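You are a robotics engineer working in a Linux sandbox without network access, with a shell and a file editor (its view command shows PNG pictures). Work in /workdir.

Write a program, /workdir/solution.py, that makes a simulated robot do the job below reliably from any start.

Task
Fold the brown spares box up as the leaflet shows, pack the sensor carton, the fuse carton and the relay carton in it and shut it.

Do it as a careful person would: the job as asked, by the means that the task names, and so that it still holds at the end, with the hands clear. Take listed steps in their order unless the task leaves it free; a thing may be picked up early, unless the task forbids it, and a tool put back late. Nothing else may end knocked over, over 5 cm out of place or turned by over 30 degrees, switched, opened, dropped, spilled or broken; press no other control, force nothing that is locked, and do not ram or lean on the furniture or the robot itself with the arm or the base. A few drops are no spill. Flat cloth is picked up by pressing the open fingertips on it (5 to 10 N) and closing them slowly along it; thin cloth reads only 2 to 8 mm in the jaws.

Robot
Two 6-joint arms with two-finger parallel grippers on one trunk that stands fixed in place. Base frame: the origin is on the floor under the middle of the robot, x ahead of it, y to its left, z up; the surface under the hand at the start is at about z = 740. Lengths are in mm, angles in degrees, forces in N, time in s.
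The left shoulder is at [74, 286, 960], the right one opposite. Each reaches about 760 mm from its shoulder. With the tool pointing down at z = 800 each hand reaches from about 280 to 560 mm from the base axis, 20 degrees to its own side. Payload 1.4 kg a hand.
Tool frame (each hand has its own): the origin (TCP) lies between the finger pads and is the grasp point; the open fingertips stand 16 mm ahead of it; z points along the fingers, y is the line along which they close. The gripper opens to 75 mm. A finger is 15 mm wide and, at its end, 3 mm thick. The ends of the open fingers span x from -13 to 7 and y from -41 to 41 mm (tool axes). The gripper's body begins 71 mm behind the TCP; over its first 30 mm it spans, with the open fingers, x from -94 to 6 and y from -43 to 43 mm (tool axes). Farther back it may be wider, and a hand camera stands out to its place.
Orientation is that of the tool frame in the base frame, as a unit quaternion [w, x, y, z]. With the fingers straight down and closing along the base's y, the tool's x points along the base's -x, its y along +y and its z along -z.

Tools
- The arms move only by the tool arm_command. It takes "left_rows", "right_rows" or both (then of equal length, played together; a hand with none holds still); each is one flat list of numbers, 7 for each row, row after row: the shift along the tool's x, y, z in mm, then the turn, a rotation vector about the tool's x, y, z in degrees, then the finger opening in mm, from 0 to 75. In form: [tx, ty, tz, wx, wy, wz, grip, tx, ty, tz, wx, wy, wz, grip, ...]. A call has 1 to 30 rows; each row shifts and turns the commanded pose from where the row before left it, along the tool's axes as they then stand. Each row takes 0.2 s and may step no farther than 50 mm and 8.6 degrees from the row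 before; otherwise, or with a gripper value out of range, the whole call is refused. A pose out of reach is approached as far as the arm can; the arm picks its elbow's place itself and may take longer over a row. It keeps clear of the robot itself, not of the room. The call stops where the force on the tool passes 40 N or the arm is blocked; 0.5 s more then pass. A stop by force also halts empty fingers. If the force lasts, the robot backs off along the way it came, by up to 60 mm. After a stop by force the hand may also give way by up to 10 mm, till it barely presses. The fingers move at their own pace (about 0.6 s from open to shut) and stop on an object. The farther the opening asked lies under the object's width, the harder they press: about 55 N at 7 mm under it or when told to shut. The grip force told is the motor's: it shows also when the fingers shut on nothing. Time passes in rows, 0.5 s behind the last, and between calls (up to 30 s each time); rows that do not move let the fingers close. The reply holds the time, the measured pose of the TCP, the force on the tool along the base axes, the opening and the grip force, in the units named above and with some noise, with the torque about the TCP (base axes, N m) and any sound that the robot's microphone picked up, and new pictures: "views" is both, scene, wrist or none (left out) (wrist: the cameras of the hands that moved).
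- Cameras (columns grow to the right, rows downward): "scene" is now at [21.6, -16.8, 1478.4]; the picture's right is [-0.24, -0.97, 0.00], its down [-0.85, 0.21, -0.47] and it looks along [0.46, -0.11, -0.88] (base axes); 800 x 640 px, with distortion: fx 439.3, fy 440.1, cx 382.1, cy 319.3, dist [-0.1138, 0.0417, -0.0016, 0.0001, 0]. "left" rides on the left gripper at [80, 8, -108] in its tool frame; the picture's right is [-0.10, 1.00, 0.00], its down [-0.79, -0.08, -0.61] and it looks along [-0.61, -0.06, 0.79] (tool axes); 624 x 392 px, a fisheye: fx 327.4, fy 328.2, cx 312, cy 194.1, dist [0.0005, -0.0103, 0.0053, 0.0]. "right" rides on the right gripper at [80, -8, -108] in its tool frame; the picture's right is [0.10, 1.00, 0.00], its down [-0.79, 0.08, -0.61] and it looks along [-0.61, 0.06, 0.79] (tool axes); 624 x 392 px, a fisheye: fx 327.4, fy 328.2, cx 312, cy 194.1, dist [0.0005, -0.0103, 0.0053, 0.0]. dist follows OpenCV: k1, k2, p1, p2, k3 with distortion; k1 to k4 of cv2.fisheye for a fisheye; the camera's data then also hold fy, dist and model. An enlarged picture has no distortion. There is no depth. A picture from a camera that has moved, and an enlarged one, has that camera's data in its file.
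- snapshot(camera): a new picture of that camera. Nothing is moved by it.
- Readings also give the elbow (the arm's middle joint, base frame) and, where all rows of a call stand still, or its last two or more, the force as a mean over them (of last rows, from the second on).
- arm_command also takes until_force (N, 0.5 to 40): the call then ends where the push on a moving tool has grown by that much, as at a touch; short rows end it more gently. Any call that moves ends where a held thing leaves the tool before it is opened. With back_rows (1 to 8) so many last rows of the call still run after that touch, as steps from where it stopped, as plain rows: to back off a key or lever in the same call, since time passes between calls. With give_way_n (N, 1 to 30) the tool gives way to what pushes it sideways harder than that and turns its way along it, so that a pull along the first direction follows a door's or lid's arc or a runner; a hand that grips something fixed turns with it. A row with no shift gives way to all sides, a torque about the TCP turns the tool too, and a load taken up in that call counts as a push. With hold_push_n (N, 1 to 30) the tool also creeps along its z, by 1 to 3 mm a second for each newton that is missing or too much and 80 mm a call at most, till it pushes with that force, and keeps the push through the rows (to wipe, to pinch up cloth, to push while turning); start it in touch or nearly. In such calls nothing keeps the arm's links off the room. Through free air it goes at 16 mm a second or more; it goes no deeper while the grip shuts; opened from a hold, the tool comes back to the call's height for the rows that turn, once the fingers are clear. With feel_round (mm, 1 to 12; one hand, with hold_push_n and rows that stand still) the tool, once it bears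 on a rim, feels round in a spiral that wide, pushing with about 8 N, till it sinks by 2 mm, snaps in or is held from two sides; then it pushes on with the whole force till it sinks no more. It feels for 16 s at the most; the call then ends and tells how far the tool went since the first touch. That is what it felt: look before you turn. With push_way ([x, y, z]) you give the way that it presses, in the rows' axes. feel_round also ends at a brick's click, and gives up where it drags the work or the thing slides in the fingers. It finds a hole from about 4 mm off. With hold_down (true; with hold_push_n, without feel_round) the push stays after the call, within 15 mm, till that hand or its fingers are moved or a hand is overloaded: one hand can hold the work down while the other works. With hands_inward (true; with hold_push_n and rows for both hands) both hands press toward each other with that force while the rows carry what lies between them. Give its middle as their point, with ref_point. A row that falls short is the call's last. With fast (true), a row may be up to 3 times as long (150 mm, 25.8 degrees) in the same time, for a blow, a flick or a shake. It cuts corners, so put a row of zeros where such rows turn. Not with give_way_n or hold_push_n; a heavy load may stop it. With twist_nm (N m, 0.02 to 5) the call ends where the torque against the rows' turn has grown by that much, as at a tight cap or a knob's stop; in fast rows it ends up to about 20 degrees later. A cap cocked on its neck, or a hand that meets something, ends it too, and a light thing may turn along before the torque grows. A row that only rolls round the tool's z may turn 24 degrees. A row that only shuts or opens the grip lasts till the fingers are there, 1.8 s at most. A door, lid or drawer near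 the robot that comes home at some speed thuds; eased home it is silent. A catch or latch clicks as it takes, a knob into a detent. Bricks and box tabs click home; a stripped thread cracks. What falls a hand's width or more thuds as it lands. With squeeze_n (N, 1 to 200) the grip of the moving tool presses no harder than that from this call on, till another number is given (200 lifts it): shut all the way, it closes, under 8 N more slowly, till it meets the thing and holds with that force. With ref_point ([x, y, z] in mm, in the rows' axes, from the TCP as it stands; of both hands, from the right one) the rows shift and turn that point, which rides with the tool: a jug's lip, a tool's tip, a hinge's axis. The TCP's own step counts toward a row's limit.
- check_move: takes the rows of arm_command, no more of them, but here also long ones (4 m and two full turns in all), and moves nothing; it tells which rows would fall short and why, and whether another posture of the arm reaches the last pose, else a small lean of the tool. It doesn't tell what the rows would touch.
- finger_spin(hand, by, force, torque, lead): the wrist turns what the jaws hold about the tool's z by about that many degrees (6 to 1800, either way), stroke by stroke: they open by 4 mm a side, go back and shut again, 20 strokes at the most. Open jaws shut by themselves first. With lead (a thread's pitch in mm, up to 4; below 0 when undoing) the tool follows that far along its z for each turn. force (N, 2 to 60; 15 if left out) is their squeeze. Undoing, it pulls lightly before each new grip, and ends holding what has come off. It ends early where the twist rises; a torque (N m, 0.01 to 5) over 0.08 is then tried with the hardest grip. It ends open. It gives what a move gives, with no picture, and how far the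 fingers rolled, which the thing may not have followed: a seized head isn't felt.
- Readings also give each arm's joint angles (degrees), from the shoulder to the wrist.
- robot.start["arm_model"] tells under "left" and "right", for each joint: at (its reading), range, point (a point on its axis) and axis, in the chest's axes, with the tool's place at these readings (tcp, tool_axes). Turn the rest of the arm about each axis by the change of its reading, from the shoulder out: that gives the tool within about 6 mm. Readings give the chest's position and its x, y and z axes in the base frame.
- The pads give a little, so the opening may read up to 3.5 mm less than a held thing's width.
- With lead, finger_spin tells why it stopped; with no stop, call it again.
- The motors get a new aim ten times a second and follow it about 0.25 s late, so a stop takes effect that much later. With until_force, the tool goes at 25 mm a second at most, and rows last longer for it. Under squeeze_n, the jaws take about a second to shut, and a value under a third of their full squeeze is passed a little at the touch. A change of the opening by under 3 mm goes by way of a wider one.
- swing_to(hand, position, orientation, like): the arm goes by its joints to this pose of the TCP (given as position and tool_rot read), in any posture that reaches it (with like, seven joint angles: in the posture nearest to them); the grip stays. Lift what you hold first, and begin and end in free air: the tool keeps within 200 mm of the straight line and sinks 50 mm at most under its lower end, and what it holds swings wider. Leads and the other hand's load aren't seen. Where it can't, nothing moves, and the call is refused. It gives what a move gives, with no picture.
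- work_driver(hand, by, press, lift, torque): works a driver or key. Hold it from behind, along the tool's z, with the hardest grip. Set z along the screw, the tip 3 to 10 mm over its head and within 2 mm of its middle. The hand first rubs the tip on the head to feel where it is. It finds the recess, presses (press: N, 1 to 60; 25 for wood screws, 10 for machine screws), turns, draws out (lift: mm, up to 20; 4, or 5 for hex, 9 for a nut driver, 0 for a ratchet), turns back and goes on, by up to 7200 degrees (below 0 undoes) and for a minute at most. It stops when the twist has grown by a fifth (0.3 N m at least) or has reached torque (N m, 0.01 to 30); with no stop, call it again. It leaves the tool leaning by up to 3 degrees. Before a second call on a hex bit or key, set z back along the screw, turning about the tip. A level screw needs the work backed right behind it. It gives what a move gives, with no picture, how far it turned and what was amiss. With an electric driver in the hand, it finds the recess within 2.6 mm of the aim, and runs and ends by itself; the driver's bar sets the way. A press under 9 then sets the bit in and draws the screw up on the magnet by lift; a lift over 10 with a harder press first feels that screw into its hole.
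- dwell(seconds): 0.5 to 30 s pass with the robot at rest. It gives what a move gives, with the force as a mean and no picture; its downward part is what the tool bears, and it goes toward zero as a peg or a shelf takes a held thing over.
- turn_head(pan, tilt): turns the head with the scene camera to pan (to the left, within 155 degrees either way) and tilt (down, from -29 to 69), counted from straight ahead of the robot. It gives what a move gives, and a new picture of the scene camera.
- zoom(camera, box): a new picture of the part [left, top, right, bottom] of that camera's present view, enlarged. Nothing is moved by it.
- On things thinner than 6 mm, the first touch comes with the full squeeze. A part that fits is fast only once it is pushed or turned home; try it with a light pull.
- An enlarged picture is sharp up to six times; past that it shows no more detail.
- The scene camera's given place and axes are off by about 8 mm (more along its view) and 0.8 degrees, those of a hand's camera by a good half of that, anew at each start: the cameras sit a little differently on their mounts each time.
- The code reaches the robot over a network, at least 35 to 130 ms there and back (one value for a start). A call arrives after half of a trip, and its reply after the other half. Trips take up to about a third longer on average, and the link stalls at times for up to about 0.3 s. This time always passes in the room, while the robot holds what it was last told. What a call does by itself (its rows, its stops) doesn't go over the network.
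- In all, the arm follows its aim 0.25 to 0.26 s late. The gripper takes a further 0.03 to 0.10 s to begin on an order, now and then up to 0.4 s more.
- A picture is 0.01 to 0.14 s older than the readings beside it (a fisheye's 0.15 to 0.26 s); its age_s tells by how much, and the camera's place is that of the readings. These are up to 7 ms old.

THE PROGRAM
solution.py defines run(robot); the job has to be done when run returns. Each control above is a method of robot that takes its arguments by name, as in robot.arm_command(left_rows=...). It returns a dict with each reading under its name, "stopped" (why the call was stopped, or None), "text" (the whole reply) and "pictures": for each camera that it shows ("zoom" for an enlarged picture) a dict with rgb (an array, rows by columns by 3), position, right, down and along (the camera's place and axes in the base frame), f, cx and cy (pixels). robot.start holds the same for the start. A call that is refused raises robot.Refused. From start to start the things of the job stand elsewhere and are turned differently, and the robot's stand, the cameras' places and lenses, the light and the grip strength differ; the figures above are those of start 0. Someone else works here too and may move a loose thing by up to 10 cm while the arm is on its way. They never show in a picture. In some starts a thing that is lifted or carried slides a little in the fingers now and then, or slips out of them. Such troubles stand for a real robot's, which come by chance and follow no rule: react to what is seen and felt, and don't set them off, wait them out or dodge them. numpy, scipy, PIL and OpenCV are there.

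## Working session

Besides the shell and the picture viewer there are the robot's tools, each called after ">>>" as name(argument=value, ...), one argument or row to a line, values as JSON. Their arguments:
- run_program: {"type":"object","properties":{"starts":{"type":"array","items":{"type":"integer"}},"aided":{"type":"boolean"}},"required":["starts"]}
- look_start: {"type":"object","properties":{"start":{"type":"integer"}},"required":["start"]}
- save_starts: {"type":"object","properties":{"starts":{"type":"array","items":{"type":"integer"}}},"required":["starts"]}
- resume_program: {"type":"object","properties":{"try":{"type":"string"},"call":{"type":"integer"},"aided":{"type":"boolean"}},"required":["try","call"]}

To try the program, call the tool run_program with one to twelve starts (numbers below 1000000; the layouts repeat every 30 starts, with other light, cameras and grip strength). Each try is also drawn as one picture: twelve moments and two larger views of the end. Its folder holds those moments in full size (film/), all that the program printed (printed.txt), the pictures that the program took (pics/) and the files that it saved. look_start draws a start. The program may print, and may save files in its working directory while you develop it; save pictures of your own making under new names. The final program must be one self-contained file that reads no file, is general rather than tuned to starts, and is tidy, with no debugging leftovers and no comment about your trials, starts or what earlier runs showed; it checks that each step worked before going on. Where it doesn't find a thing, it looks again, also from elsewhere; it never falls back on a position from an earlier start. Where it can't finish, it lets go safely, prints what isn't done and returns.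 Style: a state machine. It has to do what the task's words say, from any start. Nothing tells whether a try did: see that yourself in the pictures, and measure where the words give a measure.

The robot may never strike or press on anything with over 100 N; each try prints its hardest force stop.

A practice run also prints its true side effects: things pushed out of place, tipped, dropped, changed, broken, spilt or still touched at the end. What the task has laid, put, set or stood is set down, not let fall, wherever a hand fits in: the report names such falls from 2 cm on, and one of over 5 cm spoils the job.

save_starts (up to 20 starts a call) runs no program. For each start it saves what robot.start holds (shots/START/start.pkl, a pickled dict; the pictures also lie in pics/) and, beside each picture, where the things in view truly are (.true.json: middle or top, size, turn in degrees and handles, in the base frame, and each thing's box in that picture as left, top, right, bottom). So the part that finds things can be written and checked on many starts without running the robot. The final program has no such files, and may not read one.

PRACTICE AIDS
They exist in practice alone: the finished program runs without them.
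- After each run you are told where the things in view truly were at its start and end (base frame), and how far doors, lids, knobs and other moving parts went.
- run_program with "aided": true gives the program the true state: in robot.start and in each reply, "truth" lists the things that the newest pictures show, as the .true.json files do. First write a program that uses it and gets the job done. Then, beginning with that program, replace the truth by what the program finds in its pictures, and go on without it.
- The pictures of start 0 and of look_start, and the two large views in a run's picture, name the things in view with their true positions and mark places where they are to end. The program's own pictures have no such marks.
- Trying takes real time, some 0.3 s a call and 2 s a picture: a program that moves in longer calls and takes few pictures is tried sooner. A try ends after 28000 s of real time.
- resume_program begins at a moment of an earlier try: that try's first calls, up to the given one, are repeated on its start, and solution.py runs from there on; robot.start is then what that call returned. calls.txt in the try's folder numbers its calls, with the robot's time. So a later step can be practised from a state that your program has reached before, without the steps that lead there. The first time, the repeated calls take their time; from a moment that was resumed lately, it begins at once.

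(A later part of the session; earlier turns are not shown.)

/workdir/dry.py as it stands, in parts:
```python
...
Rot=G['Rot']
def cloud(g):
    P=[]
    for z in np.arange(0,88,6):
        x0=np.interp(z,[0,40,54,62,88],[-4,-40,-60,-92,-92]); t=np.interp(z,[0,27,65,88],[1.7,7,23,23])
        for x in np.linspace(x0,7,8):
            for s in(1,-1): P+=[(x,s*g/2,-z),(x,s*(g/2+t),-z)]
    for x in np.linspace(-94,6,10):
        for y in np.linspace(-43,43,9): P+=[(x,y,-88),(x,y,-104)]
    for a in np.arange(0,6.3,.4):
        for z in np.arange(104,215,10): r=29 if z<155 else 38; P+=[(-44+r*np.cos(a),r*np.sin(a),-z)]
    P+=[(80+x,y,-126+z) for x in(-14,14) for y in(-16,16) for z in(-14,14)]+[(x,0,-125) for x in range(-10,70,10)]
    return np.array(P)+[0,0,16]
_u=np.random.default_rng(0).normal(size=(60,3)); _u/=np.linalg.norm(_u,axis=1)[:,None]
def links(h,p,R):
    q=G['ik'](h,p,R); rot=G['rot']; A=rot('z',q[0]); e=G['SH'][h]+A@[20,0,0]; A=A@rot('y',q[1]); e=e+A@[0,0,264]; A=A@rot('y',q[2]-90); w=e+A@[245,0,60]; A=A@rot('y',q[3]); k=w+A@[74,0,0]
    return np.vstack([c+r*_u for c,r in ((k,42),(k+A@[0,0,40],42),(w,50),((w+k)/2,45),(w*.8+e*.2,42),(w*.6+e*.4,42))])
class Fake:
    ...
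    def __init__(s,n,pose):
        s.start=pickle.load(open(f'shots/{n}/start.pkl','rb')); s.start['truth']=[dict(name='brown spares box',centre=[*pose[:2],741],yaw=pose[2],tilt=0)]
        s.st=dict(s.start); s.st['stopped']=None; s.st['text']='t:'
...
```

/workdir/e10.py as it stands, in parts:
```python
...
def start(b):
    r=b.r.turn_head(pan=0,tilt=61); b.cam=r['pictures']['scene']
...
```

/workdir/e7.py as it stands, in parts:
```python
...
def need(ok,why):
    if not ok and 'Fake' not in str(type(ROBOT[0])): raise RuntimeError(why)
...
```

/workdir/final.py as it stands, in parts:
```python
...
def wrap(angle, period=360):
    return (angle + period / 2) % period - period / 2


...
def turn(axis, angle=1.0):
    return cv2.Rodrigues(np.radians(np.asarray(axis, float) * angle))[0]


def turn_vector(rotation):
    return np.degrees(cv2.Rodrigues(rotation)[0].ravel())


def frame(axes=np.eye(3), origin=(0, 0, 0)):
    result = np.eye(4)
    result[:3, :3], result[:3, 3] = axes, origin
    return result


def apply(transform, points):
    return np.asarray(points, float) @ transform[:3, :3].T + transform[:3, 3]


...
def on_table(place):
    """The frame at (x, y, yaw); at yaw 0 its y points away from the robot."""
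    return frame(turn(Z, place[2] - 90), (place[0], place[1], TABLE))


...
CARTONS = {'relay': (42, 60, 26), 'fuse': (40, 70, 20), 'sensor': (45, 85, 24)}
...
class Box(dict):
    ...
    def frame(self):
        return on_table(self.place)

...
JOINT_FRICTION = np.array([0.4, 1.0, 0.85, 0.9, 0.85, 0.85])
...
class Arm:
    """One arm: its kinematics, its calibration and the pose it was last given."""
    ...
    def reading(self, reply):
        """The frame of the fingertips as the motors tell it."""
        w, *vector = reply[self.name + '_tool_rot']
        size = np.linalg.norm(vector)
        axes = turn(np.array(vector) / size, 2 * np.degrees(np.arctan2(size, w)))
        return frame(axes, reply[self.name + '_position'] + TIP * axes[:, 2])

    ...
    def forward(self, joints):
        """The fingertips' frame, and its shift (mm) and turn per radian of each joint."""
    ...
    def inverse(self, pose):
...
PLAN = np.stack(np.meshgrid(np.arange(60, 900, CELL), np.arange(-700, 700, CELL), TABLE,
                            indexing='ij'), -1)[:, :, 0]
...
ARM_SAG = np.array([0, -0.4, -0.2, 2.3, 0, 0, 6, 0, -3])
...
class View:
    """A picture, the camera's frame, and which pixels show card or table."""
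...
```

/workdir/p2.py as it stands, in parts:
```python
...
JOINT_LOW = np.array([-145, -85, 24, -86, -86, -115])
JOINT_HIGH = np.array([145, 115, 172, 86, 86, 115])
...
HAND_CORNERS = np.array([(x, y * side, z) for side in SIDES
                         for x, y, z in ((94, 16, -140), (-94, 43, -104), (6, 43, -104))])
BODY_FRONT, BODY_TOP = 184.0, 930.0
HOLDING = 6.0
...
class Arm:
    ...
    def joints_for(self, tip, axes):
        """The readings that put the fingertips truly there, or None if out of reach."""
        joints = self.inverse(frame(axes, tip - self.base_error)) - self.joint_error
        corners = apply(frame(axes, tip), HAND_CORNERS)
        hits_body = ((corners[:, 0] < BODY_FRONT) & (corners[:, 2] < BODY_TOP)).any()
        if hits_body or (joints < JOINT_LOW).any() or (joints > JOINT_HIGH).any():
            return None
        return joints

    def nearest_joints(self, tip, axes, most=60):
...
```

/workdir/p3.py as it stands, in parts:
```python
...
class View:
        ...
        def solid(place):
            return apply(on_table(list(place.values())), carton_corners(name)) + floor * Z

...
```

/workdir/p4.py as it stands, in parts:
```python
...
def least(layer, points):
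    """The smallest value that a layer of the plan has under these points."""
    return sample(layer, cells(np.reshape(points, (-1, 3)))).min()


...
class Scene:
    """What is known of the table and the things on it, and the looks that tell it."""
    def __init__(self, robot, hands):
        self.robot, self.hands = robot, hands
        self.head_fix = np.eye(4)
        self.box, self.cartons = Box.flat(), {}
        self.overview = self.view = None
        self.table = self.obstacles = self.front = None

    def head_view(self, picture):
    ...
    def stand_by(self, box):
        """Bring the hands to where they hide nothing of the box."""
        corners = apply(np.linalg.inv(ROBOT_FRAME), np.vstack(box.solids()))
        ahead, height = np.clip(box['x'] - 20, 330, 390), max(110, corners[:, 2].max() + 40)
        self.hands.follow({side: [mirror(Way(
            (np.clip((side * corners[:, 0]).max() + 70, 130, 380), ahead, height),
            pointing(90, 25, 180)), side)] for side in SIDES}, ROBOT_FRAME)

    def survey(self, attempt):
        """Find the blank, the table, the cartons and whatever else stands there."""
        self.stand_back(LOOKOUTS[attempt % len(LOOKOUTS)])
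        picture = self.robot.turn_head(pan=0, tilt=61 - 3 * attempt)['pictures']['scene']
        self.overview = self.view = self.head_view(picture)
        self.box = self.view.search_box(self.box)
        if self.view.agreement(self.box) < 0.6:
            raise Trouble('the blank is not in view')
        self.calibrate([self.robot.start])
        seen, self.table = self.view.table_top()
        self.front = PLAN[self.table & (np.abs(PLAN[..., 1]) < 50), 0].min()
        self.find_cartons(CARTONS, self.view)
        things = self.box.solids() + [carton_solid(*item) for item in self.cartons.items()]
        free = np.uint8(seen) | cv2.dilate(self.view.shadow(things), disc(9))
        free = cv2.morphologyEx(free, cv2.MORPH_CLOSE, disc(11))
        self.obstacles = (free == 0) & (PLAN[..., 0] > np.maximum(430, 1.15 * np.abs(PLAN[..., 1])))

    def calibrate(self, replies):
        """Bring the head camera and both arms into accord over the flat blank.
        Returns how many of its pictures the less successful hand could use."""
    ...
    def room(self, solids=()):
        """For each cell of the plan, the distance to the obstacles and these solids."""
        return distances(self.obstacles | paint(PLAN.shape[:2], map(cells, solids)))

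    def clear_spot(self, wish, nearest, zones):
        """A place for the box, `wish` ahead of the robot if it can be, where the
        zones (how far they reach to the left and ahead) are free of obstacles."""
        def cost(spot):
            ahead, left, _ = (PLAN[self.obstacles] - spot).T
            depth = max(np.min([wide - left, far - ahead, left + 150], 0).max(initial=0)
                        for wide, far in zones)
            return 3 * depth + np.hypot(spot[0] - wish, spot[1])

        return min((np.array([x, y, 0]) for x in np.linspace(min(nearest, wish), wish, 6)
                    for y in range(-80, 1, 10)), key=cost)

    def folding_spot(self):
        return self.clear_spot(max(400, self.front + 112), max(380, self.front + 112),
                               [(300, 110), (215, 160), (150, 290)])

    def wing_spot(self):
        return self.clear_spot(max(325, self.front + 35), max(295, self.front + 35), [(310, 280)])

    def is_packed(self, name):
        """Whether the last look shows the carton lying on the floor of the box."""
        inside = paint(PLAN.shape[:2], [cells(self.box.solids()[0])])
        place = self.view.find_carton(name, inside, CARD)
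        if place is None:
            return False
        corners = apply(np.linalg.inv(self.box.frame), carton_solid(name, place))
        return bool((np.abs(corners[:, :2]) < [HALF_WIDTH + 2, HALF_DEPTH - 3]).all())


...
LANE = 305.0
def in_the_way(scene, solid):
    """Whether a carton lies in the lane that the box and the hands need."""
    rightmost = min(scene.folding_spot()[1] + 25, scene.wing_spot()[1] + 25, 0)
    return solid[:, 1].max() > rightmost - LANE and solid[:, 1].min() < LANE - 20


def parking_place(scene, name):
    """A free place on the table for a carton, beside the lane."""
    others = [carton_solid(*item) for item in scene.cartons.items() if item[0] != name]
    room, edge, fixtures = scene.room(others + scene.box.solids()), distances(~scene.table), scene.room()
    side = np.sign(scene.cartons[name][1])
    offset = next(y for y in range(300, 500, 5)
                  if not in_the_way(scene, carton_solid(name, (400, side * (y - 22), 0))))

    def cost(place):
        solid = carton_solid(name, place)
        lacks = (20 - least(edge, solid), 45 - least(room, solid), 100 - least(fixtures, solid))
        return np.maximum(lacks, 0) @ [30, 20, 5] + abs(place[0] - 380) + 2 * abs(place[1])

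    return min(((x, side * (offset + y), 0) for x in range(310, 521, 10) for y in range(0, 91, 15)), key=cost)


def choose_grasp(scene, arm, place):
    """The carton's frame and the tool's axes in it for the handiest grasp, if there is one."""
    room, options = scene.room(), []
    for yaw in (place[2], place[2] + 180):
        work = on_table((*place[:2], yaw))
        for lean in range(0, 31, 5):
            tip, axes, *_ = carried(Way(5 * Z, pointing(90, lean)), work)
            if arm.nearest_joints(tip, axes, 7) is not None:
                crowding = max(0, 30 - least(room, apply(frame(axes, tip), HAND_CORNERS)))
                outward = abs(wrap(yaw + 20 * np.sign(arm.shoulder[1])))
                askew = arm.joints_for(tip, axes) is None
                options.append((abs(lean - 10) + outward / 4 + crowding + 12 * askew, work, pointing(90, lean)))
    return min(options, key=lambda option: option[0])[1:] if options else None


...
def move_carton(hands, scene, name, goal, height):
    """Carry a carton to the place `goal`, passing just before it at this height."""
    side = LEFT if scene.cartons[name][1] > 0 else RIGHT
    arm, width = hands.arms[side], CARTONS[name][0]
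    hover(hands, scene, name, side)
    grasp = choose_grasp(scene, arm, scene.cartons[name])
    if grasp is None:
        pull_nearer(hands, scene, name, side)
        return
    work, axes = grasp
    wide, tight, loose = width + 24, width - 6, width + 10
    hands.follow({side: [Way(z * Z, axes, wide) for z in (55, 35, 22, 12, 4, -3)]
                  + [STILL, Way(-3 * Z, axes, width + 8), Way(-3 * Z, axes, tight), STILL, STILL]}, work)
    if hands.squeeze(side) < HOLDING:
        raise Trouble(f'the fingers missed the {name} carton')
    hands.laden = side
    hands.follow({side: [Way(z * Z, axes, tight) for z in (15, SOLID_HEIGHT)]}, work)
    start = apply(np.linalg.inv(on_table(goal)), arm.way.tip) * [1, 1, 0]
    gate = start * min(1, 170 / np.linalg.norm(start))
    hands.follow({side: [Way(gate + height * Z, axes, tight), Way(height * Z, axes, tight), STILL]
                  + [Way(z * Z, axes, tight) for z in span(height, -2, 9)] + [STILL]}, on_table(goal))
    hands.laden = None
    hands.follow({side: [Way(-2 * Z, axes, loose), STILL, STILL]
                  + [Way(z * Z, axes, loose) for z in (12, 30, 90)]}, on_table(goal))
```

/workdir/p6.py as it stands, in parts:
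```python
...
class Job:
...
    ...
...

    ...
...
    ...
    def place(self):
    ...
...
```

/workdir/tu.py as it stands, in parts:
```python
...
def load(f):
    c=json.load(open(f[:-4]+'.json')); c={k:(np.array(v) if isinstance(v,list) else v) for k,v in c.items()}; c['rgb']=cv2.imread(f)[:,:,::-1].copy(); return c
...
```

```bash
        return touching(on_lid + above * Z, axes, grip, -grip / 2 * Y, (inward, 0, -down))

    def backing(part):
        return Way(stop, backstop, 0, (-14 * part, 0, -20))

    play(helper=[Way((-82, 0, 2), None), Way((-125, 0, 40), None), Way((-115, 0, 115), pointing(90, 15, 0))]
         + [astride(160, rest, 0, down, above, 12) for above, down in ((40, 0), (15, 0), (7, 1), (0, 3))])
    play([Way((45, 0, 85), None)]
         + [Way(stop + (x, 0, z), backstop) for x, z in ((25, 70), (18, 20), (12, 6), (6, 5), (0, 4), (0, 0))]
         + [backing(0)])
    rising, easing = span(0, 1, 0.07), span(1, 0, 0.2)
    play([STILL] * 3 + [backing(part) for part in rising],
         [astride(160, rest, 0, 3, 0, wider) for wider in (8, 4, 0)]
         + [astride(160 + 3 * part, rest + (tucked - rest) * part, 16 * part, 3 + 2 * part) for part in rising])
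    play(helper=[astride(angle, tucked, 16, 5) for angle in span(163, 171, 1)])
    play([backing(part) for part in easing],
         [astride(171, tucked, 16 * part, 5, 0, 8 * (1 - part)) for part in easing])
    play(helper=[lid_press(angle, push) for angle, push in ((174, 6), (177, 10), (180, 14))] + [STILL] * 2)
    play([Way(stop + (x, 0, z), backstop) for x, z in ((0, 0), (8, 4), (40, 60))])
    play(helper=[lid_press(180, 0, above) for above in (0, 10, 30, 60)])


def lid_press(angle, push, above=0):
    return touching(lid_point(angle, 104, 2) + above * Z, pointing(90, -8, 0), 40, -20 * Y, -push * Z)


def press_lid_home(hands, box):
    """Push down a lid whose flap is already behind the front wall."""
    start = box['back'] + box['lid']
    path = ([lid_press(start, 0, above) for above in (60, 20, 8, 0)]
            + [lid_press(start + (180 - start) * part, 18 * part) for part in span(0, 1, 0.15)] + [STILL] * 4
            + [lid_press(180, 0, above) for above in (0, 10, 30, 60)])
    hands.follow({LEFT: path}, sideways(box))


EOF
cat > p6.py <<'EOF'
# -------------------------------------------------------- the state machine

class State(Enum):
    SURVEY = 'finding the blank and the cartons'
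    CLEAR = 'making room for the work'
    PLACE = 'laying the blank in front of the robot'
    CALIBRATE = 'measuring the hands against the blank'
    CREASE_SIDES = 'creasing the sides'
    RAISE_SIDES = 'raising the sides'
    FOLD_EARS = 'folding the ears in'
    CREASE_FRONT = 'creasing the front wall'
    ROLL_FRONT = 'raising the front wall and rolling it over the ears'
    LOCK_FRONT = 'locking the tabs'
    CREASE_BACK = 'creasing the back wall'
    FOLD_WINGS = "folding the lid's wings"
    FOLD_FLAP = "folding the lid's flap"
    RAISE_BACK = 'raising the back wall and the lid'
    PACK = 'packing the cartons'
    SHUT = 'shutting the lid'
    DONE = 'done'


FLAP_SPOT, SHUTTING_SPOT = np.array([390, 110, -91]), np.array([390, -20, -90])
EDGE_GRIPS = ((70, 8, 15), (70, 8, 15), (0, 12, 17), (0, 12, 17), (70, 6, 17), (70, 10, 13))
LID_LOW = {'back': (0, 36)}
LID_FREE = {'back': (0, 96), 'lid': (-6, 99)}


def side_hinges(side):
    return {('side', side): (0, 111), **{('ear', side, end): (-81, 120) for end in (BACK, FRONT)}}


class GiveUp(Exception):
    """A step has failed too often."""


class Job:
    """Each state's method returns the next state. It returns None after it has
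    acted, so that the same state tests the result."""

    def __init__(self, robot):
        self.hands = Hands(robot)
        self.scene = Scene(robot, self.hands)
        self.state, self.tries = State.SURVEY, Counter()
        self.creased = set()
        self.pending = None

    @property
    def box(self):
        return self.scene.box

    def attempt(self, action, limit):
        """Count a try at an action; returns how many went before."""
        self.tries[action] += 1
        if self.tries[action] > limit:
            raise GiveUp
        return self.tries[action] - 1

    def expect(self, hinges=None, place=None, angles=None):
        """Note what the coming move should change, for the look that follows it."""
        box = self.box.changed(angles or {})
        box = box if place is None else box.moved(place)
        self.pending = hinges, (box if box != self.box else None)

    def is_at(self, place, distance, angle):
        offset = self.box.place - place
        return np.hypot(*offset[:2]) < distance and abs(wrap(offset[2])) < angle

    def carry(self, move, goal):
        """Set the box elsewhere, with the hand that is not needed out of its way."""
        self.attempt(('carry', self.state), 5)
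        self.expect({'back': (0, 96)}, goal)
        idle = RIGHT if move is carry_by_side else LEFT
        self.hands.player(ROBOT_FRAME, idle)([Way((300, 330, 200), pointing(90, 20, 180))])
        move(self.hands, self.box, goal)

    def survey(self):
        self.scene.survey(self.attempt('survey', 3))
        return State.CLEAR

    def clear(self):
        scene = self.scene
        if self.tries['clear']:
            scene.stand_back()
            view = scene.wide_view()
            scene.box = view.search_box(self.box)
            scene.find_cartons(CARTONS, view)
        names = [name for name, place in scene.cartons.items() if in_the_way(scene, carton_solid(name, place))]
        if not names:
            return State.PLACE
        self.attempt('clear', 12)
        name = min(names, key=lambda name: scene.cartons[name][0])
        move_carton(self.hands, scene, name, parking_place(scene, name), SOLID_HEIGHT)
        return None

    def place(self):
        goal, slack = self.scene.folding_spot(), 1 + self.tries['slide'] / 10
        if self.tries['slide'] and self.is_at(goal, 16 * slack, 5 * slack):
            return State.CALIBRATE
        self.attempt('slide', 10)
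        self.expect()
        if not self.is_at(goal, 16, 5):
            self.expect(place=slide_blank(self.hands, self.scene, goal))
        return None

    def calibrate(self):
        before = self.box.place
        replies = view_blank(self.hands, self.box, self.attempt('calibrate', 4))
        self.scene.look()
        if not self.is_at(before, 4, 2):
            return State.PLACE
        return State.CREASE_SIDES if self.scene.calibrate(replies) == len(replies) else None

    def crease_sides(self):
        if len(self.creased) == 2:
            return State.RAISE_SIDES
        if not self.creased and not self.is_at(self.scene.folding_spot(), 40, 14):
            return State.PLACE
        self.expect()
        if self.creased:
            self.attempt('crease from below', 4)
            side, = self.creased
            raised = crease_from_below(self.hands, self.scene, side)
        else:
            attempt = self.attempt('crease by edge', 10)
            side = RIGHT if attempt % 2 else LEFT
            raised = crease_by_edge(self.hands, self.scene, side, *EDGE_GRIPS[attempt % len(EDGE_GRIPS)])
        if raised:
            self.creased.add(-side)
            self.box['side', -side] = 10
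        else:
            self.creased.clear()
        return None

    def raise_sides(self):
        for side in SIDES:
            if self.box['side', side] < 78:
                self.attempt(('side', side), 4)
                self.expect(side_hinges(side), angles={
                    ('side', side): 90, ('ear', side, BACK): -35, ('ear', side, FRONT): -35})
                return raise_side(self.hands, self.box, side)
        return State.FOLD_EARS

    def fold_ears(self):
        for side in SIDES:
            ends = [end for end in (BACK, FRONT) if self.box['ear', side, end] < 68]
            if ends:
                self.expect(side_hinges(side), angles={('ear', side, end): 80 for end in ends})
                return fold_ears(self.hands, self.box, side, ends, self.attempt(('ears', side), 4))
        return State.CREASE_FRONT

    def crease_front(self):
        if self.box['front'] > 15:
            return State.ROLL_FRONT
        self.attempt('crease front', 3)
        goal = self.scene.folding_spot()
        self.expect({'front': (0, 45), **side_hinges(RIGHT), **side_hinges(LEFT)}, goal, {'front': 24})
        return crease_wall(self.hands, self.box, FRONT, 60, goal)

    def roll_front(self):
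        if self.box['front'] > 80:
            self.box.update(ROLLED)
            return State.LOCK_FRONT
        if min(self.box['side', side] for side in SIDES) < 86 - self.tries['square']:
            self.expect({('side', side): (60, 111) for side in SIDES})
            return square_sides(self.hands, self.box, self.attempt('square', 6))
        self.attempt('roll', 4)
        goal = (max(355, self.scene.front + 80), self.scene.folding_spot()[1], 0)
        self.expect(dict.fromkeys(('front', 'top', 'inner'), (0, 93)), goal, ROLLED)
        self.hands.clicks = 0
        return roll_front(self.hands, self.box, goal)

    def lock_front(self):
        if self.box['front'] < 80:
            return State.ROLL_FRONT
        if self.tries['seat'] and self.hands.clicks >= 2:
            return State.CREASE_BACK
        self.expect({'front': (0, 93)})
        return seat_tabs(self.hands, self.box, (0, 55, -55)[self.attempt('seat', 6) % 3])

    def crease_back(self):
        for side in SIDES:
            ear = ('ear', side, BACK)
            if self.box[ear] < 85 - self.tries[ear]:
                self.expect({ear: (0, 120), **LID_LOW})
                return fold_ears(self.hands, self.box, side, [BACK], self.attempt(ear, 4))
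        if self.box['back'] > 8:
            return State.FOLD_WINGS
        goal = self.scene.wing_spot()
        self.expect(LID_LOW, goal, {'back': 14})
        return crease_wall(self.hands, self.box, BACK, 38 + 4 * self.attempt('crease back', 4), goal)

    def fold_wings(self):
        for side in SIDES:
            wing = ('wing', side)
            if self.box[wing] > 86 - self.tries['flatten', side]:
                continue
            if not self.is_at(self.scene.wing_spot(), 40, 12):
                return self.carry(carry_by_side, self.scene.wing_spot())
            self.expect({wing: (0, 129), **LID_LOW}, angles={wing: 80})
            if self.box[wing] > 45:
                return flatten_wing(self.hands, self.box, side, self.attempt(('flatten', side), 4))
            self.attempt(wing, 4)
            return bend_lid_tab(self.hands.player(self.box.frame, side), 188, 10, 24, 1.0)
        return State.FOLD_FLAP

    def fold_flap(self):
        if not self.is_at(FLAP_SPOT, 35, 10):
            return self.carry(carry_by_side, FLAP_SPOT)
        if self.box['flap'] > 38:
            return State.RAISE_BACK
        strength = 1.3 + 0.1 * self.attempt('flap', 4)
        self.expect({'flap': (0, 111), **LID_LOW}, angles={'flap': 50})
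        work = sideways(self.box, LID_HINGE + LID_LENGTH - LID_HALF_WIDTH)
        return bend_lid_tab(self.hands.player(work), -15, 62, 5, strength)

    def raise_back(self):
        if self.box['back'] + self.box['lid'] > 40:
            return State.PACK
        self.attempt('raise lid', 3)
        self.expect(LID_FREE, angles={'back': 46, 'lid': 10})
        return raise_lid(self.hands, self.box)

    def pack(self):
        names = [name for name in SLOTS if not self.scene.is_packed(name)]
        if not names:
            return State.SHUT
        goal = np.array([385, self.scene.folding_spot()[1], 0])
        if not self.is_at(goal, 45, 15):
            return self.carry(carry_by_side if len(names) == len(SLOTS) else carry_by_front, goal)
        name = names[0]
        self.attempt(('pack', name), 6)
        self.expect()
        self.scene.find_cartons([name])
        slot = apply(self.box.frame, (SLOTS[name], 0, 0))
        return move_carton(self.hands, self.scene, name, (*slot[:2], self.box['yaw']), WALL_TOP + 14)

    def shut(self):
        angle = self.box['back'] + self.box['lid']
        if angle > 177:
            return State.DONE
        if angle > 165:
            self.attempt('press lid', 4)
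            self.expect(LID_FREE)
            return press_lid_home(self.hands, self.box)
        if not self.is_at(SHUTTING_SPOT, 35, 10):
            return self.carry(carry_by_front, SHUTTING_SPOT)
        self.attempt('shut', 4)
        self.expect(LID_FREE, angles={'back': 90, 'lid': 90, 'flap': 90})
        lower_lid(self.hands, self.box)
        self.box.update(back=55, lid=45)
        tuck_flap(self.hands, self.box)
        return self.hands.wait(3)

    def step(self):
        """Look at what the last move has done, then let the present state act."""
        try:
            if self.pending:
                self.scene.look(*self.pending)
                self.pending = None
            self.state = getattr(self, self.state.name.lower())() or self.state
        except Trouble as trouble:
            print(f'Trouble while {self.state.value}: {trouble}')
            self.recover()
            self.attempt(('trouble', self.state), 6)

    def recover(self):
        for _ in range(3):
            try:
                return self.hands.let_go()
            except Trouble as trouble:
                print(f'Trouble while letting go: {trouble}')
        raise GiveUp

    def run(self):
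        try:
            while self.state is not State.DONE:
                self.step()
            print('The box is folded, packed and shut.')
        except GiveUp:
            states = list(State)
            print('Not done:', '; '.join(state.value for state in states[states.index(self.state):-1]))


def run(robot):
    Job(robot).run()
EOF
cat > dev.py <<'EOF'


# ---- development harness (not part of the final program)
import pickle as _pk, os as _os, json as _js, traceback as _tb
np.set_printoptions(precision=1,suppress=True,linewidth=200)
_KEYS={'FW':'front','WT':'top','IW':'inner','BW':'back','L':'lid','LF':'flap'}
for _n,_s in(('R',1),('L',-1)): _KEYS.update({_n+'S':('side',_s),_n+'FE':('ear',_s,-1),_n+'BE':('ear',_s,1),_n+'LW':('wing',_s)})
_CFG=_js.load(open('/workdir/cfg.json'))
def _log(*a): print(*a,file=open('log.txt','a'))
class _Spy:
    def __init__(s,r): s.r=r; s.start=r.start; s.Refused=r.Refused; s.n=0; s.ang={}; s.said={}; s.place=None; s.t=r.start.get('t',0); s.cart={}; s.job=None; s.see(r.start)
    def see(s,r):
        for t in r.get('truth') or []:
            n=t['name'].replace('brown spares box','').strip()
            if n=='': s.place=np.array([*t['centre'][:2],wrap(t['yaw']+90)]); s.tilt=t['tilt']
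            elif 'now' in t: s.ang[''.join(w[0] for w in n.split()).upper()]=t['now']
            elif 'carton' in n: s.cart[n[0]]=[int(x) for x in(*t['centre'],wrap(t['yaw']+90,180),t['tilt'])]
    def news(s):
        o=[f'{k}={v:.0f}' for k,v in s.ang.items() if abs(v-s.said.get(k,0))>1.9]+[f'{k}{v}' for k,v in s.cart.items() if v!=s.said.get(k)]
        s.said.update({k:v for k,v in s.ang.items() if abs(v-s.said.get(k,0))>1.9}); s.said.update(s.cart)
        if s.place is not None and str((s.place,s.tilt))!=s.said.get('p'): s.said['p']=str((s.place,s.tilt)); o.append(f'box{s.place.astype(int)} tilt{s.tilt}')
        return ' '.join(o)
    def __getattr__(s,name):
        def call(**k):
            if name=='arm_command' and s.job and s.job.state.name in _CFG.get('watch',{}) and 'views' not in k: k['views']=_CFG['watch'][s.job.state.name]
            s.n+=1; r=getattr(s.r,name)(**k); s.t=r.get('t',s.t); s.see(r); o=''
            if name=='arm_command' and s.job:
                B=np.linalg.inv(s.job.box.frame)
                for a in s.job.hands.arms.values():
                    if a.name+'_rows' in k:
                        p=a.true_pose(r)[:3,3]; o+=f" {a.name[0]}{apply(B,p).round().astype(int)} e{(B[:3,:3]@(p-a.way.tip)).round().astype(int)} F{(B[:3,:3]@r[a.name+'_force']).round().astype(int)} g{r[a.name+'_grip_width']:.0f}/{r[a.name+'_gripper_force']:.0f}"
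                o+=''.join(' !'+l[:200] for l in r['text'].split('\n') if l and not l.startswith(('t:','left_','right_','chest','head','stops so','left joints','right joints')))
            _log(f'  .{s.n} {name[:4]} t{s.t:.0f}',' '.join(o.split()),s.news()); return r
        return call
def run(robot):
    spy=_Spy(robot)
    if robot.start.get('t',1)>0:
        spy.n,start,d=_pk.load(open(_CFG['resume'],'rb')); spy.start=start; job=Job(spy)
        job.state=State[d['state']]; job.tries=Counter({(k[0],State[k[1][6:]]) if isinstance(k,tuple) and str(k[1]).startswith('State.') else k:v for k,v in d['tries'].items()})
        vars(job).update(d['job']); job.pending=d['pending'] and (d['pending'][0],d['pending'][1] and Box(d['pending'][1]))
        vars(job.hands).update(d['hands']); vars(job.scene).update(d['scene']); job.scene.box=Box(d['box'])
        for k,v in d['views'].items(): setattr(job.scene,k,View(*v))
        for k,a in job.hands.arms.items(): vars(a).update(d['arms'][k]); a.way=Way(*a.way)
        exec(_CFG.get('patch',''))
    else: job=Job(spy)
    spy.job=job; step=job.step; measure=job.scene.measure; attempt=job.attempt; cal=job.scene.calibrate; recover=job.recover
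    def _measure(guesses,hinges):
        ok=measure(guesses,hinges); b=job.box
        _log(' look',ok,f'{job.scene.view.agreement(b):.2f}',b.place.round(),'' if spy.place is None else (b.place-spy.place).round(),*[f'{k}={b[v]:.0f}/{spy.ang.get(k,-1):.0f}' for k,v in _KEYS.items() if v in (hinges or {})])
        _pk.dump(([dict(g) for g in guesses],hinges,job.scene.view.camera,dict(b),spy.ang,spy.place),open(f'look_{spy.n:03d}.pkl','wb')); return ok
    def _attempt(a,l): _log('==',job.state.name,a,job.tries[a],f't{spy.t:.0f} ck{spy.ck}'); return attempt(a,l)
    def _cal(r):
        m=cal(r); _log(' cal',m,*[(a.joint_error,a.base_error) for a in job.hands.arms.values()]); return m
    def _recover(): _log('!! TROUBLE',_tb.format_exc().strip().split('\n')[-1][:250]); return recover()
    def _step():
        sc=job.scene; spy.ck=spy.n
        if sc.overview and _CFG.get('ck',1):
            d=dict(state=job.state.name,tries={(k[0],str(k[1])) if isinstance(k,tuple) and isinstance(k[1],State) else k:v for k,v in job.tries.items()},
              job={k:v for k,v in vars(job).items() if k not in('hands','scene','state','tries','pending') and not callable(v)},pending=job.pending and (job.pending[0],job.pending[1] and dict(job.pending[1])),
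              hands={k:({a:b for a,b in v.items() if a!='pictures'} if k=='reply' else v) for k,v in vars(job.hands).items() if k not in('robot','arms')},box=dict(sc.box),
              scene={k:v for k,v in vars(sc).items() if k not in('robot','hands','box','overview','view') and not callable(v)},views={k:({**getattr(sc,k).lens,'rgb':np.uint8(getattr(sc,k).lens['rgb'])},getattr(sc,k).camera) for k in('overview','view')},
              arms={k:{**vars(a),'way':tuple(a.way)} for k,a in job.hands.arms.items()})
            st={**spy.start,'pictures':{k:v for k,v in spy.start['pictures'].items() if k!='scene'}}
            if not _os.path.exists(f'ck_{spy.n}.pkl'): _pk.dump((spy.n,st,d),open(f'ck_{spy.n}.pkl','wb'))
        if job.state.name in _CFG.get('stop',[]) or spy.t>_CFG.get('tmax',1e9): raise GiveUp
        step()
    job.step=_step; job.scene.measure=_measure; job.attempt=_attempt; job.scene.calibrate=_cal; job.recover=_recover
    job.run()
    print(job.state.name,f't{spy.t:.0f}',{str(k).replace("'",''):v for k,v in job.tries.items() if v>1})
EOF
cat > mk.sh <<'EOF'
#!/bin/sh
# ./mk.sh -> final solution.py ; ./mk.sh dev -> with harness
cd /workdir; python - "$1" <<'PY'
import sys
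s='\n\n\n'.join(open(f'p{i}.py').read().strip('\n') for i in range(1,7))+'\n'
open('final.py','w').write(s)
open('solution.py','w').write(s+(open('dev.py').read() if sys.argv[1]=='dev' else ''))
PY
EOF
chmod +x mk.sh; ./mk.sh dev; wc final.py; python -m pyflakes final.py; df -h /workdir | tail -1; grep -h "heard" runs/053*/printed.txt runs/068*/printed.txt | head -5; head -5 runs/068_start39/calls.txt; cat ck.sh
```

```text
 1735  9827 79991 final.py
/dev/vda        252G  2.6G   79G   4% /
   ! heard: click, click
heard: click, click ['stopped', 'text', 't', 'left_position', 'left_tool_rot', 'left_force', 'left_mean force', 'left_torque', 'left_grip_width', 'left_gripper_force', 'left_joint angles', 'left_elbow', 'right_position', 'right_tool_rot', 'right_force', 'right_mean force', 'right_torque', 'right_grip_width', 'right_gripper_force', 'right_joint angles', 'right_elbow', "right joints allow a turn about the tool's z of", 'chest position', 'chest axes', 'head pan, tilt', 'heard', 'truth', 'pictures']
   ! heard: click, click
1 1.2 s turn_head
2 2.0 s arm_command
3 4.8 s arm_command
4 5.0 s zoom
5 8.6 s arm_command
#!/bin/bash
# ck.sh stop [run stage]: build solution.py; with run+stage print the call to resume from
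cd /workdir; cat lib1.py lib2.py ${EXP:-e7.py} > solution.py; echo $1 > stop.txt
if [ -n "$2" ]; then R=$(ls -d runs/$2*); echo /workdir/$R/ck_$3.pkl > resume.txt; T=$(grep "^$3 " $R/ck.txt | cut -d' ' -f2); echo $R $(grep " $T s arm" $R/calls.txt); fi
python3.13: No module named pyflakes
```

```bash
cd /workdir
cat > dry2.py <<'EOF'
import sys,pickle,json,time
from scipy.spatial import cKDTree
from scipy.spatial.transform import Rotation as Rot
exec(open('tu.py').read()); exec(open('final.py').read())
src=open('dry.py').read(); exec(src[src.index('def cloud'):src.index('def links')])
JOINT_STIFFNESS=JOINT_STIFFNESS*1000; JOINT_FRICTION=JOINT_FRICTION*0
def links(a,P):
    q=a.inverse(P); A=turn(Z,q[0]); e=a.shoulder+A@[20,0,0]; A=A@turn(Y,q[1]); e=e+A@[0,0,264]; A=A@turn(Y,q[2]-90); w=e+A@[245,0,60]; A=A@turn(Y,q[3]); k=w+A@[74,0,0]
    return np.vstack([c+r*_u for c,r in ((k,42),(k+A@[0,0,40],42),(w,50),((w+k)/2,45),(w*.8+e*.2,42),(w*.6+e*.4,42))])
LEAN={}
_nj=Arm.aim_for
def aim(s,way):
    r=_nj(s,way); l=np.linalg.norm(turn_vector(way.axes.T@s.forward(s.joints+s.joint_error)[0][:3,:3])); LEAN[s.name]=max(LEAN.get(s.name,0),round(l)); return r
Arm.aim_for=aim
class Fake:
    class Refused(Exception): pass
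    def __init__(s,n): s.start=pickle.load(open(f'shots/{n}/start.pkl','rb')); s.st=dict(s.start,stopped=None,text='',left_gripper_force=30,right_gripper_force=30,heard='click')
    def arm_command(s,left_rows=None,right_rows=None,**k):
        rows={h:np.reshape(r,(-1,7)) for h,r in(('left',left_rows),('right',right_rows)) if r}; dm=zm=xm=om=1e9; ym=0; room=job.scene.room() if job.scene.obstacles is not None else None
        for i in range(len(next(iter(rows.values())))):
            C={}
            for a in job.hands.arms.values():
                h=a.name; p=np.array(s.st[h+'_position']); R=a.reading(s.st)[:3,:3]
                if h in rows:
                    r=rows[h][i]; assert np.linalg.norm(r[:3])<50 and np.linalg.norm(r[3:6])<8.6; p=p+R@r[:3]; R=R@turn(r[3:6]); s.st[h+'_position']=list(p); x,y,z,w=Rot.from_matrix(R).as_quat(); s.st[h+'_tool_rot']=[w,x,y,z]; s.st[h+'_grip_width']=round(r[6],1)
                if i%2: continue
                c=cloud(s.st[h+'_grip_width']); C[h]=c@R.T+p; zm=min(zm,C[h][c[:,2]<-30,2].min()-740); lo=C[h][C[h][:,2]<930]; xm=min(xm,lo[:,0].min() if len(lo) else 1e9)
                C[h]=np.vstack([C[h],links(a,a.reading(s.st))]); ym=max(ym,C[h][:,1].max())
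                if room is not None and h=='left': om=min(om,least(room,C[h]))
            if C: dm=min(dm,cKDTree(C['left']).query(C['right'])[0].min())
            s.st['t']=round(s.st['t']+.2,1)
        s.st['t']=round(s.st['t']+.6,1); f=[x.function for x in __import__('inspect').stack()[3:7] if x.function not in('play','both')][0]
        o=[f'{n} {v:.0f}' for n,v,l in(('hands',dm,25),('table',zm,8),('xmin',xm,178),('-ymax',-ym,-520)) if v<l]+[f'lean {k} {v}' for k,v in LEAN.items() if v>LMAX]; LEAN.clear()
        if o: print(f'   t{s.st["t"]:.0f}',f,*o)
        return dict(s.st)
    def dwell(s,seconds): s.st['t']+=seconds; return dict(s.st)
    def __getattr__(s,n): return lambda **k:dict(s.st)
def look(s,hinges=None,expected=None):
    s.box=expected or s.box; s.stand_by(s.box)
    for k in hinges or {}:
        if k[0]=='wing': s.box[k]=95 if job.tries['flatten',k[1]] else 66
        if k[0]=='ear' and job.tries[k]: s.box[k]=92
Scene.look=look; Scene.is_tilted=lambda s,side:True
def cal(s,r):
    for a in s.hands.arms.values(): a.joint_error,a.base_error=ARM_SAG[:6],ARM_SAG[6:]
    return 2
Scene.calibrate=cal; Scene.find_cartons=lambda s,n,first=None:s.cartons.update({k:TRUE[k] for k in n})
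class HV: find_carton=staticmethod(lambda n,r:TRUE[n])
Scene.hand_view=lambda s,side:HV; Scene.is_packed=lambda s,n:job.tries['pack',n] and abs(TRUE[n][1])<150
_mc=move_carton; _pn=pull_nearer
def move_carton(h,s,n,g,z):
    o=TRUE[n]; _mc(h,s,n,g,z)
    if o is TRUE[n]: TRUE[n]=np.array(g,float)
    if z<50 or FULL: print(f' {n[0]}{o.astype(int)}>{TRUE[n][:2].astype(int)}',end='')
def pull_nearer(h,s,n,side):
    _pn(h,s,n,side); d=np.array([400,-330*side])-TRUE[n][:2]; TRUE[n]=TRUE[n]+[*(d/np.linalg.norm(d)*115),0]; print(' PULL',end='')
_sb=View.search_box; View.search_box=lambda s,b:b if b['x'] else _sb(s,b)
FULL=sys.argv[1]=='full'; LMAX=int(sys.argv[2])
for n in sys.argv[3:]:
    T={t['name']:t for c in('scene','left','right') for t in json.load(open(f'shots/{n}/pics/000_{c}.true.json'))['things']}
    TRUE={k:np.array([*T[k+' carton']['centre'][:2],wrap(T[k+' carton']['yaw']+90,180)]) for k in CARTONS}
    f=Fake(n); job=Job(f); print('\n#',n,end='')
    try:
        while job.state not in (State.DONE,)+(State.CALIBRATE,)*(not FULL):
            s=job.state; job.step()
            if s is State.SURVEY: job.scene.obstacles&=PLAN[...,0]>800
            if FULL and s!=job.state: print(job.state.name,f.st['t'],end='; ')
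    except GiveUp: print('GIVEUP')
    print(' t',f.st['t'],end='')
EOF
python dry2.py full 6 9
```

```text
# 9CLEAR 3.2;  r[ 311 -227  -74]>[ 360 -350] f[ 457 -315  -85]>[ 480 -350]PLACE 42.6; CALIBRATE 53.4; CREASE_SIDES 60.4; RAISE_SIDES 99.6; FOLD_EARS 153.6; CREASE_FRONT 228.0; ROLL_FRONT 250.6;    t269 roll_front hands 24
LOCK_FRONT 282.8; CREASE_BACK 291.8; FOLD_WINGS 347.0; FOLD_FLAP 427.4; RAISE_BACK 464.2; PACK 486.6;  s[440 360 -23]>[385  57] f[ 480 -350    0]>[385  -2] r[ 360 -350    0]>[385 -59]SHUT 549.8;    t585 tuck_flap hands 23
DONE 608.4;  t 608.4
```

```bash
cd /workdir && nproc; for i in 0 1 2; do python dry2.py x 14 $(seq $((i*10)) $((i*10+9))) > /tmp/d$i.txt 2>&1 & done; wait; cat /tmp/d[012].txt | tr -s ' ' | tr '\n' '|' | sed 's/#/\n#/g' | cut -c1-420
```

```text
2
|
# 0 t15 move_carton lean right 16| f[ 266 -312 57]>[ 350 -350] r[ 273 -119 -87]>[ 380 -440] s[324 136 -10]>[380 330] t 70.0|
# 1 t6 hover xmin 101 lean left 38| t9 pull_nearer xmin 126 lean left 57| t14 pull_nearer xmin 174 lean left 53| PULL s[236 205 -8]>[327 274]Trouble while making room for the work: the right hand cannot reach [ 241. -112. 802.]| t18 let_go lean right 51|Trouble while making room for the work: the right hand cannot reach [ 241. -112. 802.]| t20 let_go lean right 51|Trouble while making room for the work: the right han
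# 2 f[ 317 -222 -56]>[ 380 -350] r[ 570 -187 25]>[ 500 -350] t 61.0|
# 3 t6 hover xmin 86 lean right 33| t9 pull_nearer xmin 106 lean right 60| t13 pull_nearer xmin 169 lean right 56| PULL f[ 215 -248 -11]>[ 320 -294] r[ 275 -179 -7]>[ 430 -350] f[ 320 -294 -11]>[ 320 -350] s[398 265 57]>[380 330] t 72.2|
# 4 s[547 278 33]>[380 330] t 32.4|
# 5 s[332 180 -88]>[380 330] r[ 484 -305 48]>[ 380 -350] t 50.8|
# 6 f[275 -61 -74]>[ 380 -350] r[ 418 -193 -71]>[ 500 -350] t 59.4|
# 7 f[ 316 -247 -3]>[ 380 -350] r[ 499 -289 71]>[ 500 -350] t 45.8|
# 8 s[250 122 -80]>[380 330] t25 hover xmin 177| t28 move_carton xmin 177| f[ 269 -208 -27]>[ 310 -410] t 50.6|
# 9 r[ 311 -227 -74]>[ 360 -350] f[ 457 -315 -85]>[ 480 -350] t 53.4|
# 10 s[363 292 40]>[380 330] r[ 591 -241 69]>[ 380 -350] PULL f[ 691 -123 74]>[ 597 -189] f[ 597 -189 74]>[ 500 -350] t 108.8|
# 11 f[ 317 -132 -71]>[ 380 -350] r[ 444 -100 -3]>[ 500 -350] t 52.8|
# 12 f[ 466 -108 -61]>[ 380 -350] r[ 610 -134 -82]>[ 500 -350] t 53.8|
# 13 f[ 324 -243 6]>[ 370 -350] s[415 300 5]>[380 330] r[ 446 -262 49]>[ 480 -350] t 58.2|
# 14Trouble while making room for the work: the left hand cannot reach [210. 111. 816.]| t5 let_go lean left 48|Trouble while making room for the work: the left hand cannot reach [210. 111. 816.]| t8 let_go lean left 48|Trouble while making room for the work: the left hand cannot reach [210. 111. 816.]| t11 let_go lean left 48|Trouble while making room for the work: the left hand cannot reach [210. 111. 816.]| t14 le
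# 15 s[477 306 47]>[380 330] t 31.6|
# 16 f[ 461 -290 -76]>[ 380 -350] r[ 567 -298 7]>[ 500 -350] s[606 254 -53]>[380 330] t 68.4|
# 17 r[ 370 -315 -21]>[ 480 -350] t 30.8|
# 18 f[ 347 -202 -90]>[ 380 -350] s[393 324 -74]>[380 330] r[ 465 -166 -65]>[ 380 -440] t 69.0|
# 19 r[ 626 -285 44]>[ 380 -350] PULL f[ 653 -144 78]>[ 560 -212] f[ 560 -212 78]>[ 500 -350] t 68.2|
# 20 t18 move_carton xmin 171 lean right 18| r[ 254 -273 85]>[ 380 -350] s[334 229 -34]>[380 330] f[ 482 -248 -89]>[ 500 -350] t 68.6|
# 21 f[ 357 -262 -19]>[ 380 -350] s[404 172 7]>[380 330] r[ 618 -259 -86]>[ 500 -350] t 90.4|
# 22 f[ 307 -204 86]>[ 380 -350] r[ 405 -175 -9]>[ 500 -350] t 49.0|
# 23 s[438 192 -30]>[380 330] f[ 521 -279 88]>[ 310 -350] t 49.0|
# 24 f[ 414 -258 65]>[ 380 -350] s[472 306 -74]>[380 330] r[ 582 -165 69]>[ 500 -350] t 68.2|
# 25 f[ 378 -231 17]>[ 380 -350] r[ 494 -189 -71]>[ 500 -350] t 51.8|
# 26 r[ 412 -191 -21]>[ 380 -350] f[ 517 -192 -20]>[ 500 -350] t 47.4|
# 27 f[ 317 -216 -78]>[ 380 -350] s[435 256 75]>[380 330] r[ 465 -239 6]>[ 500 -350] t 70.4|
# 28 r[ 409 -263 36]>[ 380 -350] f[532 -59 12]>[ 500 -350] t 50.2|
# 29 r[ 366 -336 24]>[ 380 -365] s[406 298 52]>[380 330] t 71.6
```

```bash
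cd /workdir && python - <<'EOF'
s=open('p4.py').read()
s=s.replace("for lean in range(0, 31, 5):","for lean in range(-25, 31, 5):")
s=s.replace('''    """Whether a carton lies in the lane that the box and the hands need."""
    rightmost = min(scene.folding_spot()[1] + 25, scene.wing_spot()[1] + 25, 0)
    return solid[:, 1].max() > rightmost - LANE and solid[:, 1].min() < LANE - 20
''','''    """Whether a carton lies in the lane that the box and the hands need, or
    too near the robot to be packed from there."""
    right = min(scene.folding_spot[1] + 25, scene.wing_spot[1] + 25, 0) - LANE
    return (solid[:, 1].max() > right and solid[:, 1].min() < LANE - 20) or solid[:, 0].mean() < 295
''')
s=s.replace("range(310, 521, 10)","range(340, 521, 10)").replace("abs(place[0] - 380)","abs(place[0] - 360)")
s=s.replace('''    start = apply(np.linalg.inv(on_table(goal)), arm.way.tip) * [1, 1, 0]
    gate = start * min(1, 170 / np.linalg.norm(start))
''','''    gate = np.clip(apply(np.linalg.inv(on_table(goal)), arm.way.tip), -190, 190) * X
''')
a=s.index("    def folding_spot"); b=s.index("    def is_packed"); s=s[:a]+s[b:]
s=s.replace("1.15 * np.abs(PLAN[..., 1])))\n","""1.15 * np.abs(PLAN[..., 1])))
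        self.folding_spot = self.clear_spot(400, 380, 112, [(300, 110), (215, 160), (150, 290)])
        self.wing_spot = self.clear_spot(325, 295, 35, [(310, 280)])
""")
s=s.replace("self.table = self.obstacles = self.front = None","self.table = self.obstacles = self.front = None\n        self.folding_spot = self.wing_spot = None")
s=s.replace('''wish, nearest, zones):
        """A place for the box, `wish` ahead of the robot if it can be, where the
        zones (how far they reach to the left and ahead) are free of obstacles."""
''','''wish, nearest, margin, zones):
        """A place for the box, `wish` ahead of the robot if it can be and `margin` behind
        the table's edge, where the zones (their reach to the left and ahead) are free."""
        wish, nearest = np.maximum((wish, nearest), self.front + margin)

''').replace("np.linspace(min(nearest, wish), wish, 6)","np.linspace(nearest, wish, 6)")
open('p4.py','w').write(s)
s=open('p6.py').read().replace('_spot()','_spot'); open('p6.py','w').write(s)
s=open('dry2.py').read().replace("job.scene.obstacles&=PLAN[...,0]>800","job.scene.obstacles&=PLAN[...,0]>800; job.scene.folding_spot[1]=job.scene.wing_spot[1]=0"); open('dry2.py','w').write(s)
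EOF
echo '{"stop":["RAISE_SIDES"],"tmax":260}' > cfg.json; ./mk.sh dev; python dry2.py x 14 0 1 3 8 14 20 11| tr -s ' ' | tr '\n' '|' | sed 's/#/\n#/g' | cut -c1-420
```

```text
|
# 0 f[ 266 -312 57]>[ 350 -350] r[ 273 -119 -87]>[ 360 -440] s[324 136 -10]>[360 330] t 70.2|
# 1 s[236 205 -8]>[360 330] f[ 241 -112 50]>[ 360 -380] r[ 406 -276 81]>[ 480 -350] t 76.0|
# 3 t8 move_carton xmin 171| t9 move_carton xmin 171| f[ 215 -248 -11]>[ 360 -350] r[ 275 -179 -7]>[ 480 -350] s[398 265 57]>[360 330] t 62.4|
# 8 s[250 122 -80]>[360 330] f[ 269 -208 -27]>[ 500 -425] t 53.2|
# 14 t7 hover xmin 162| t10 move_carton xmin 164| t11 move_carton xmin 176| s[210 111 67]>[360 330] t25 hover xmin 167| t28 move_carton xmin 172| t29 move_carton xmin 177| f[ 212 -181 -63]>[ 440 -350] r[ 322 -339 40]>[ 340 -425] t 67.0|
# 20 r[ 254 -273 85]>[ 360 -350] s[334 229 -34]>[360 330] f[ 482 -248 -89]>[ 480 -350] t 67.0|
# 11 s[274 386 75]>[360 330] f[ 317 -132 -71]>[ 360 -350] r[ 444 -100 -3]>[ 480 -350] t 69.8
```

```bash
cd /workdir && python - <<'EOF'
s=open('p2.py').read()
s=s.replace('''        corners = apply(frame(axes, tip), HAND_CORNERS)
        hits_body = ((corners[:, 0] < BODY_FRONT) & (corners[:, 2] < BODY_TOP)).any()
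        if hits_body or (joints < JOINT_LOW).any() or (joints > JOINT_HIGH).any():
            return None
        return joints
''','''        if (joints < JOINT_LOW).any() or (joints > JOINT_HIGH).any():
            return None
        corners = apply(self.forward(joints)[0], HAND_CORNERS)
        return None if ((corners[:, 0] < BODY_FRONT) & (corners[:, 2] < BODY_TOP)).any() else joints
''').replace("184.0, 930.0","182.0, 930.0")
open('p2.py','w').write(s)
EOF
./mk.sh dev; python dry2.py x 14 1 3 14 | tr -s ' ' | tr '\n' '|' | sed 's/#/\n#/g' | cut -c1-420
```

```text
|
# 1 s[236 205 -8]>[360 330] f[ 241 -112 50]>[ 360 -380] r[ 406 -276 81]>[ 480 -350] t 76.0|
# 3 t8 move_carton xmin 160| t9 move_carton xmin 173| f[ 215 -248 -11]>[ 360 -350] r[ 275 -179 -7]>[ 480 -350] s[398 265 57]>[360 330] t 62.4|
# 14 t7 hover xmin 162| t10 move_carton xmin 164| s[210 111 67]>[360 330] t25 hover xmin 163| t27 move_carton xmin 168| f[ 212 -181 -63]>[ 440 -350] r[ 322 -339 40]>[ 340 -425] t 66.8
```

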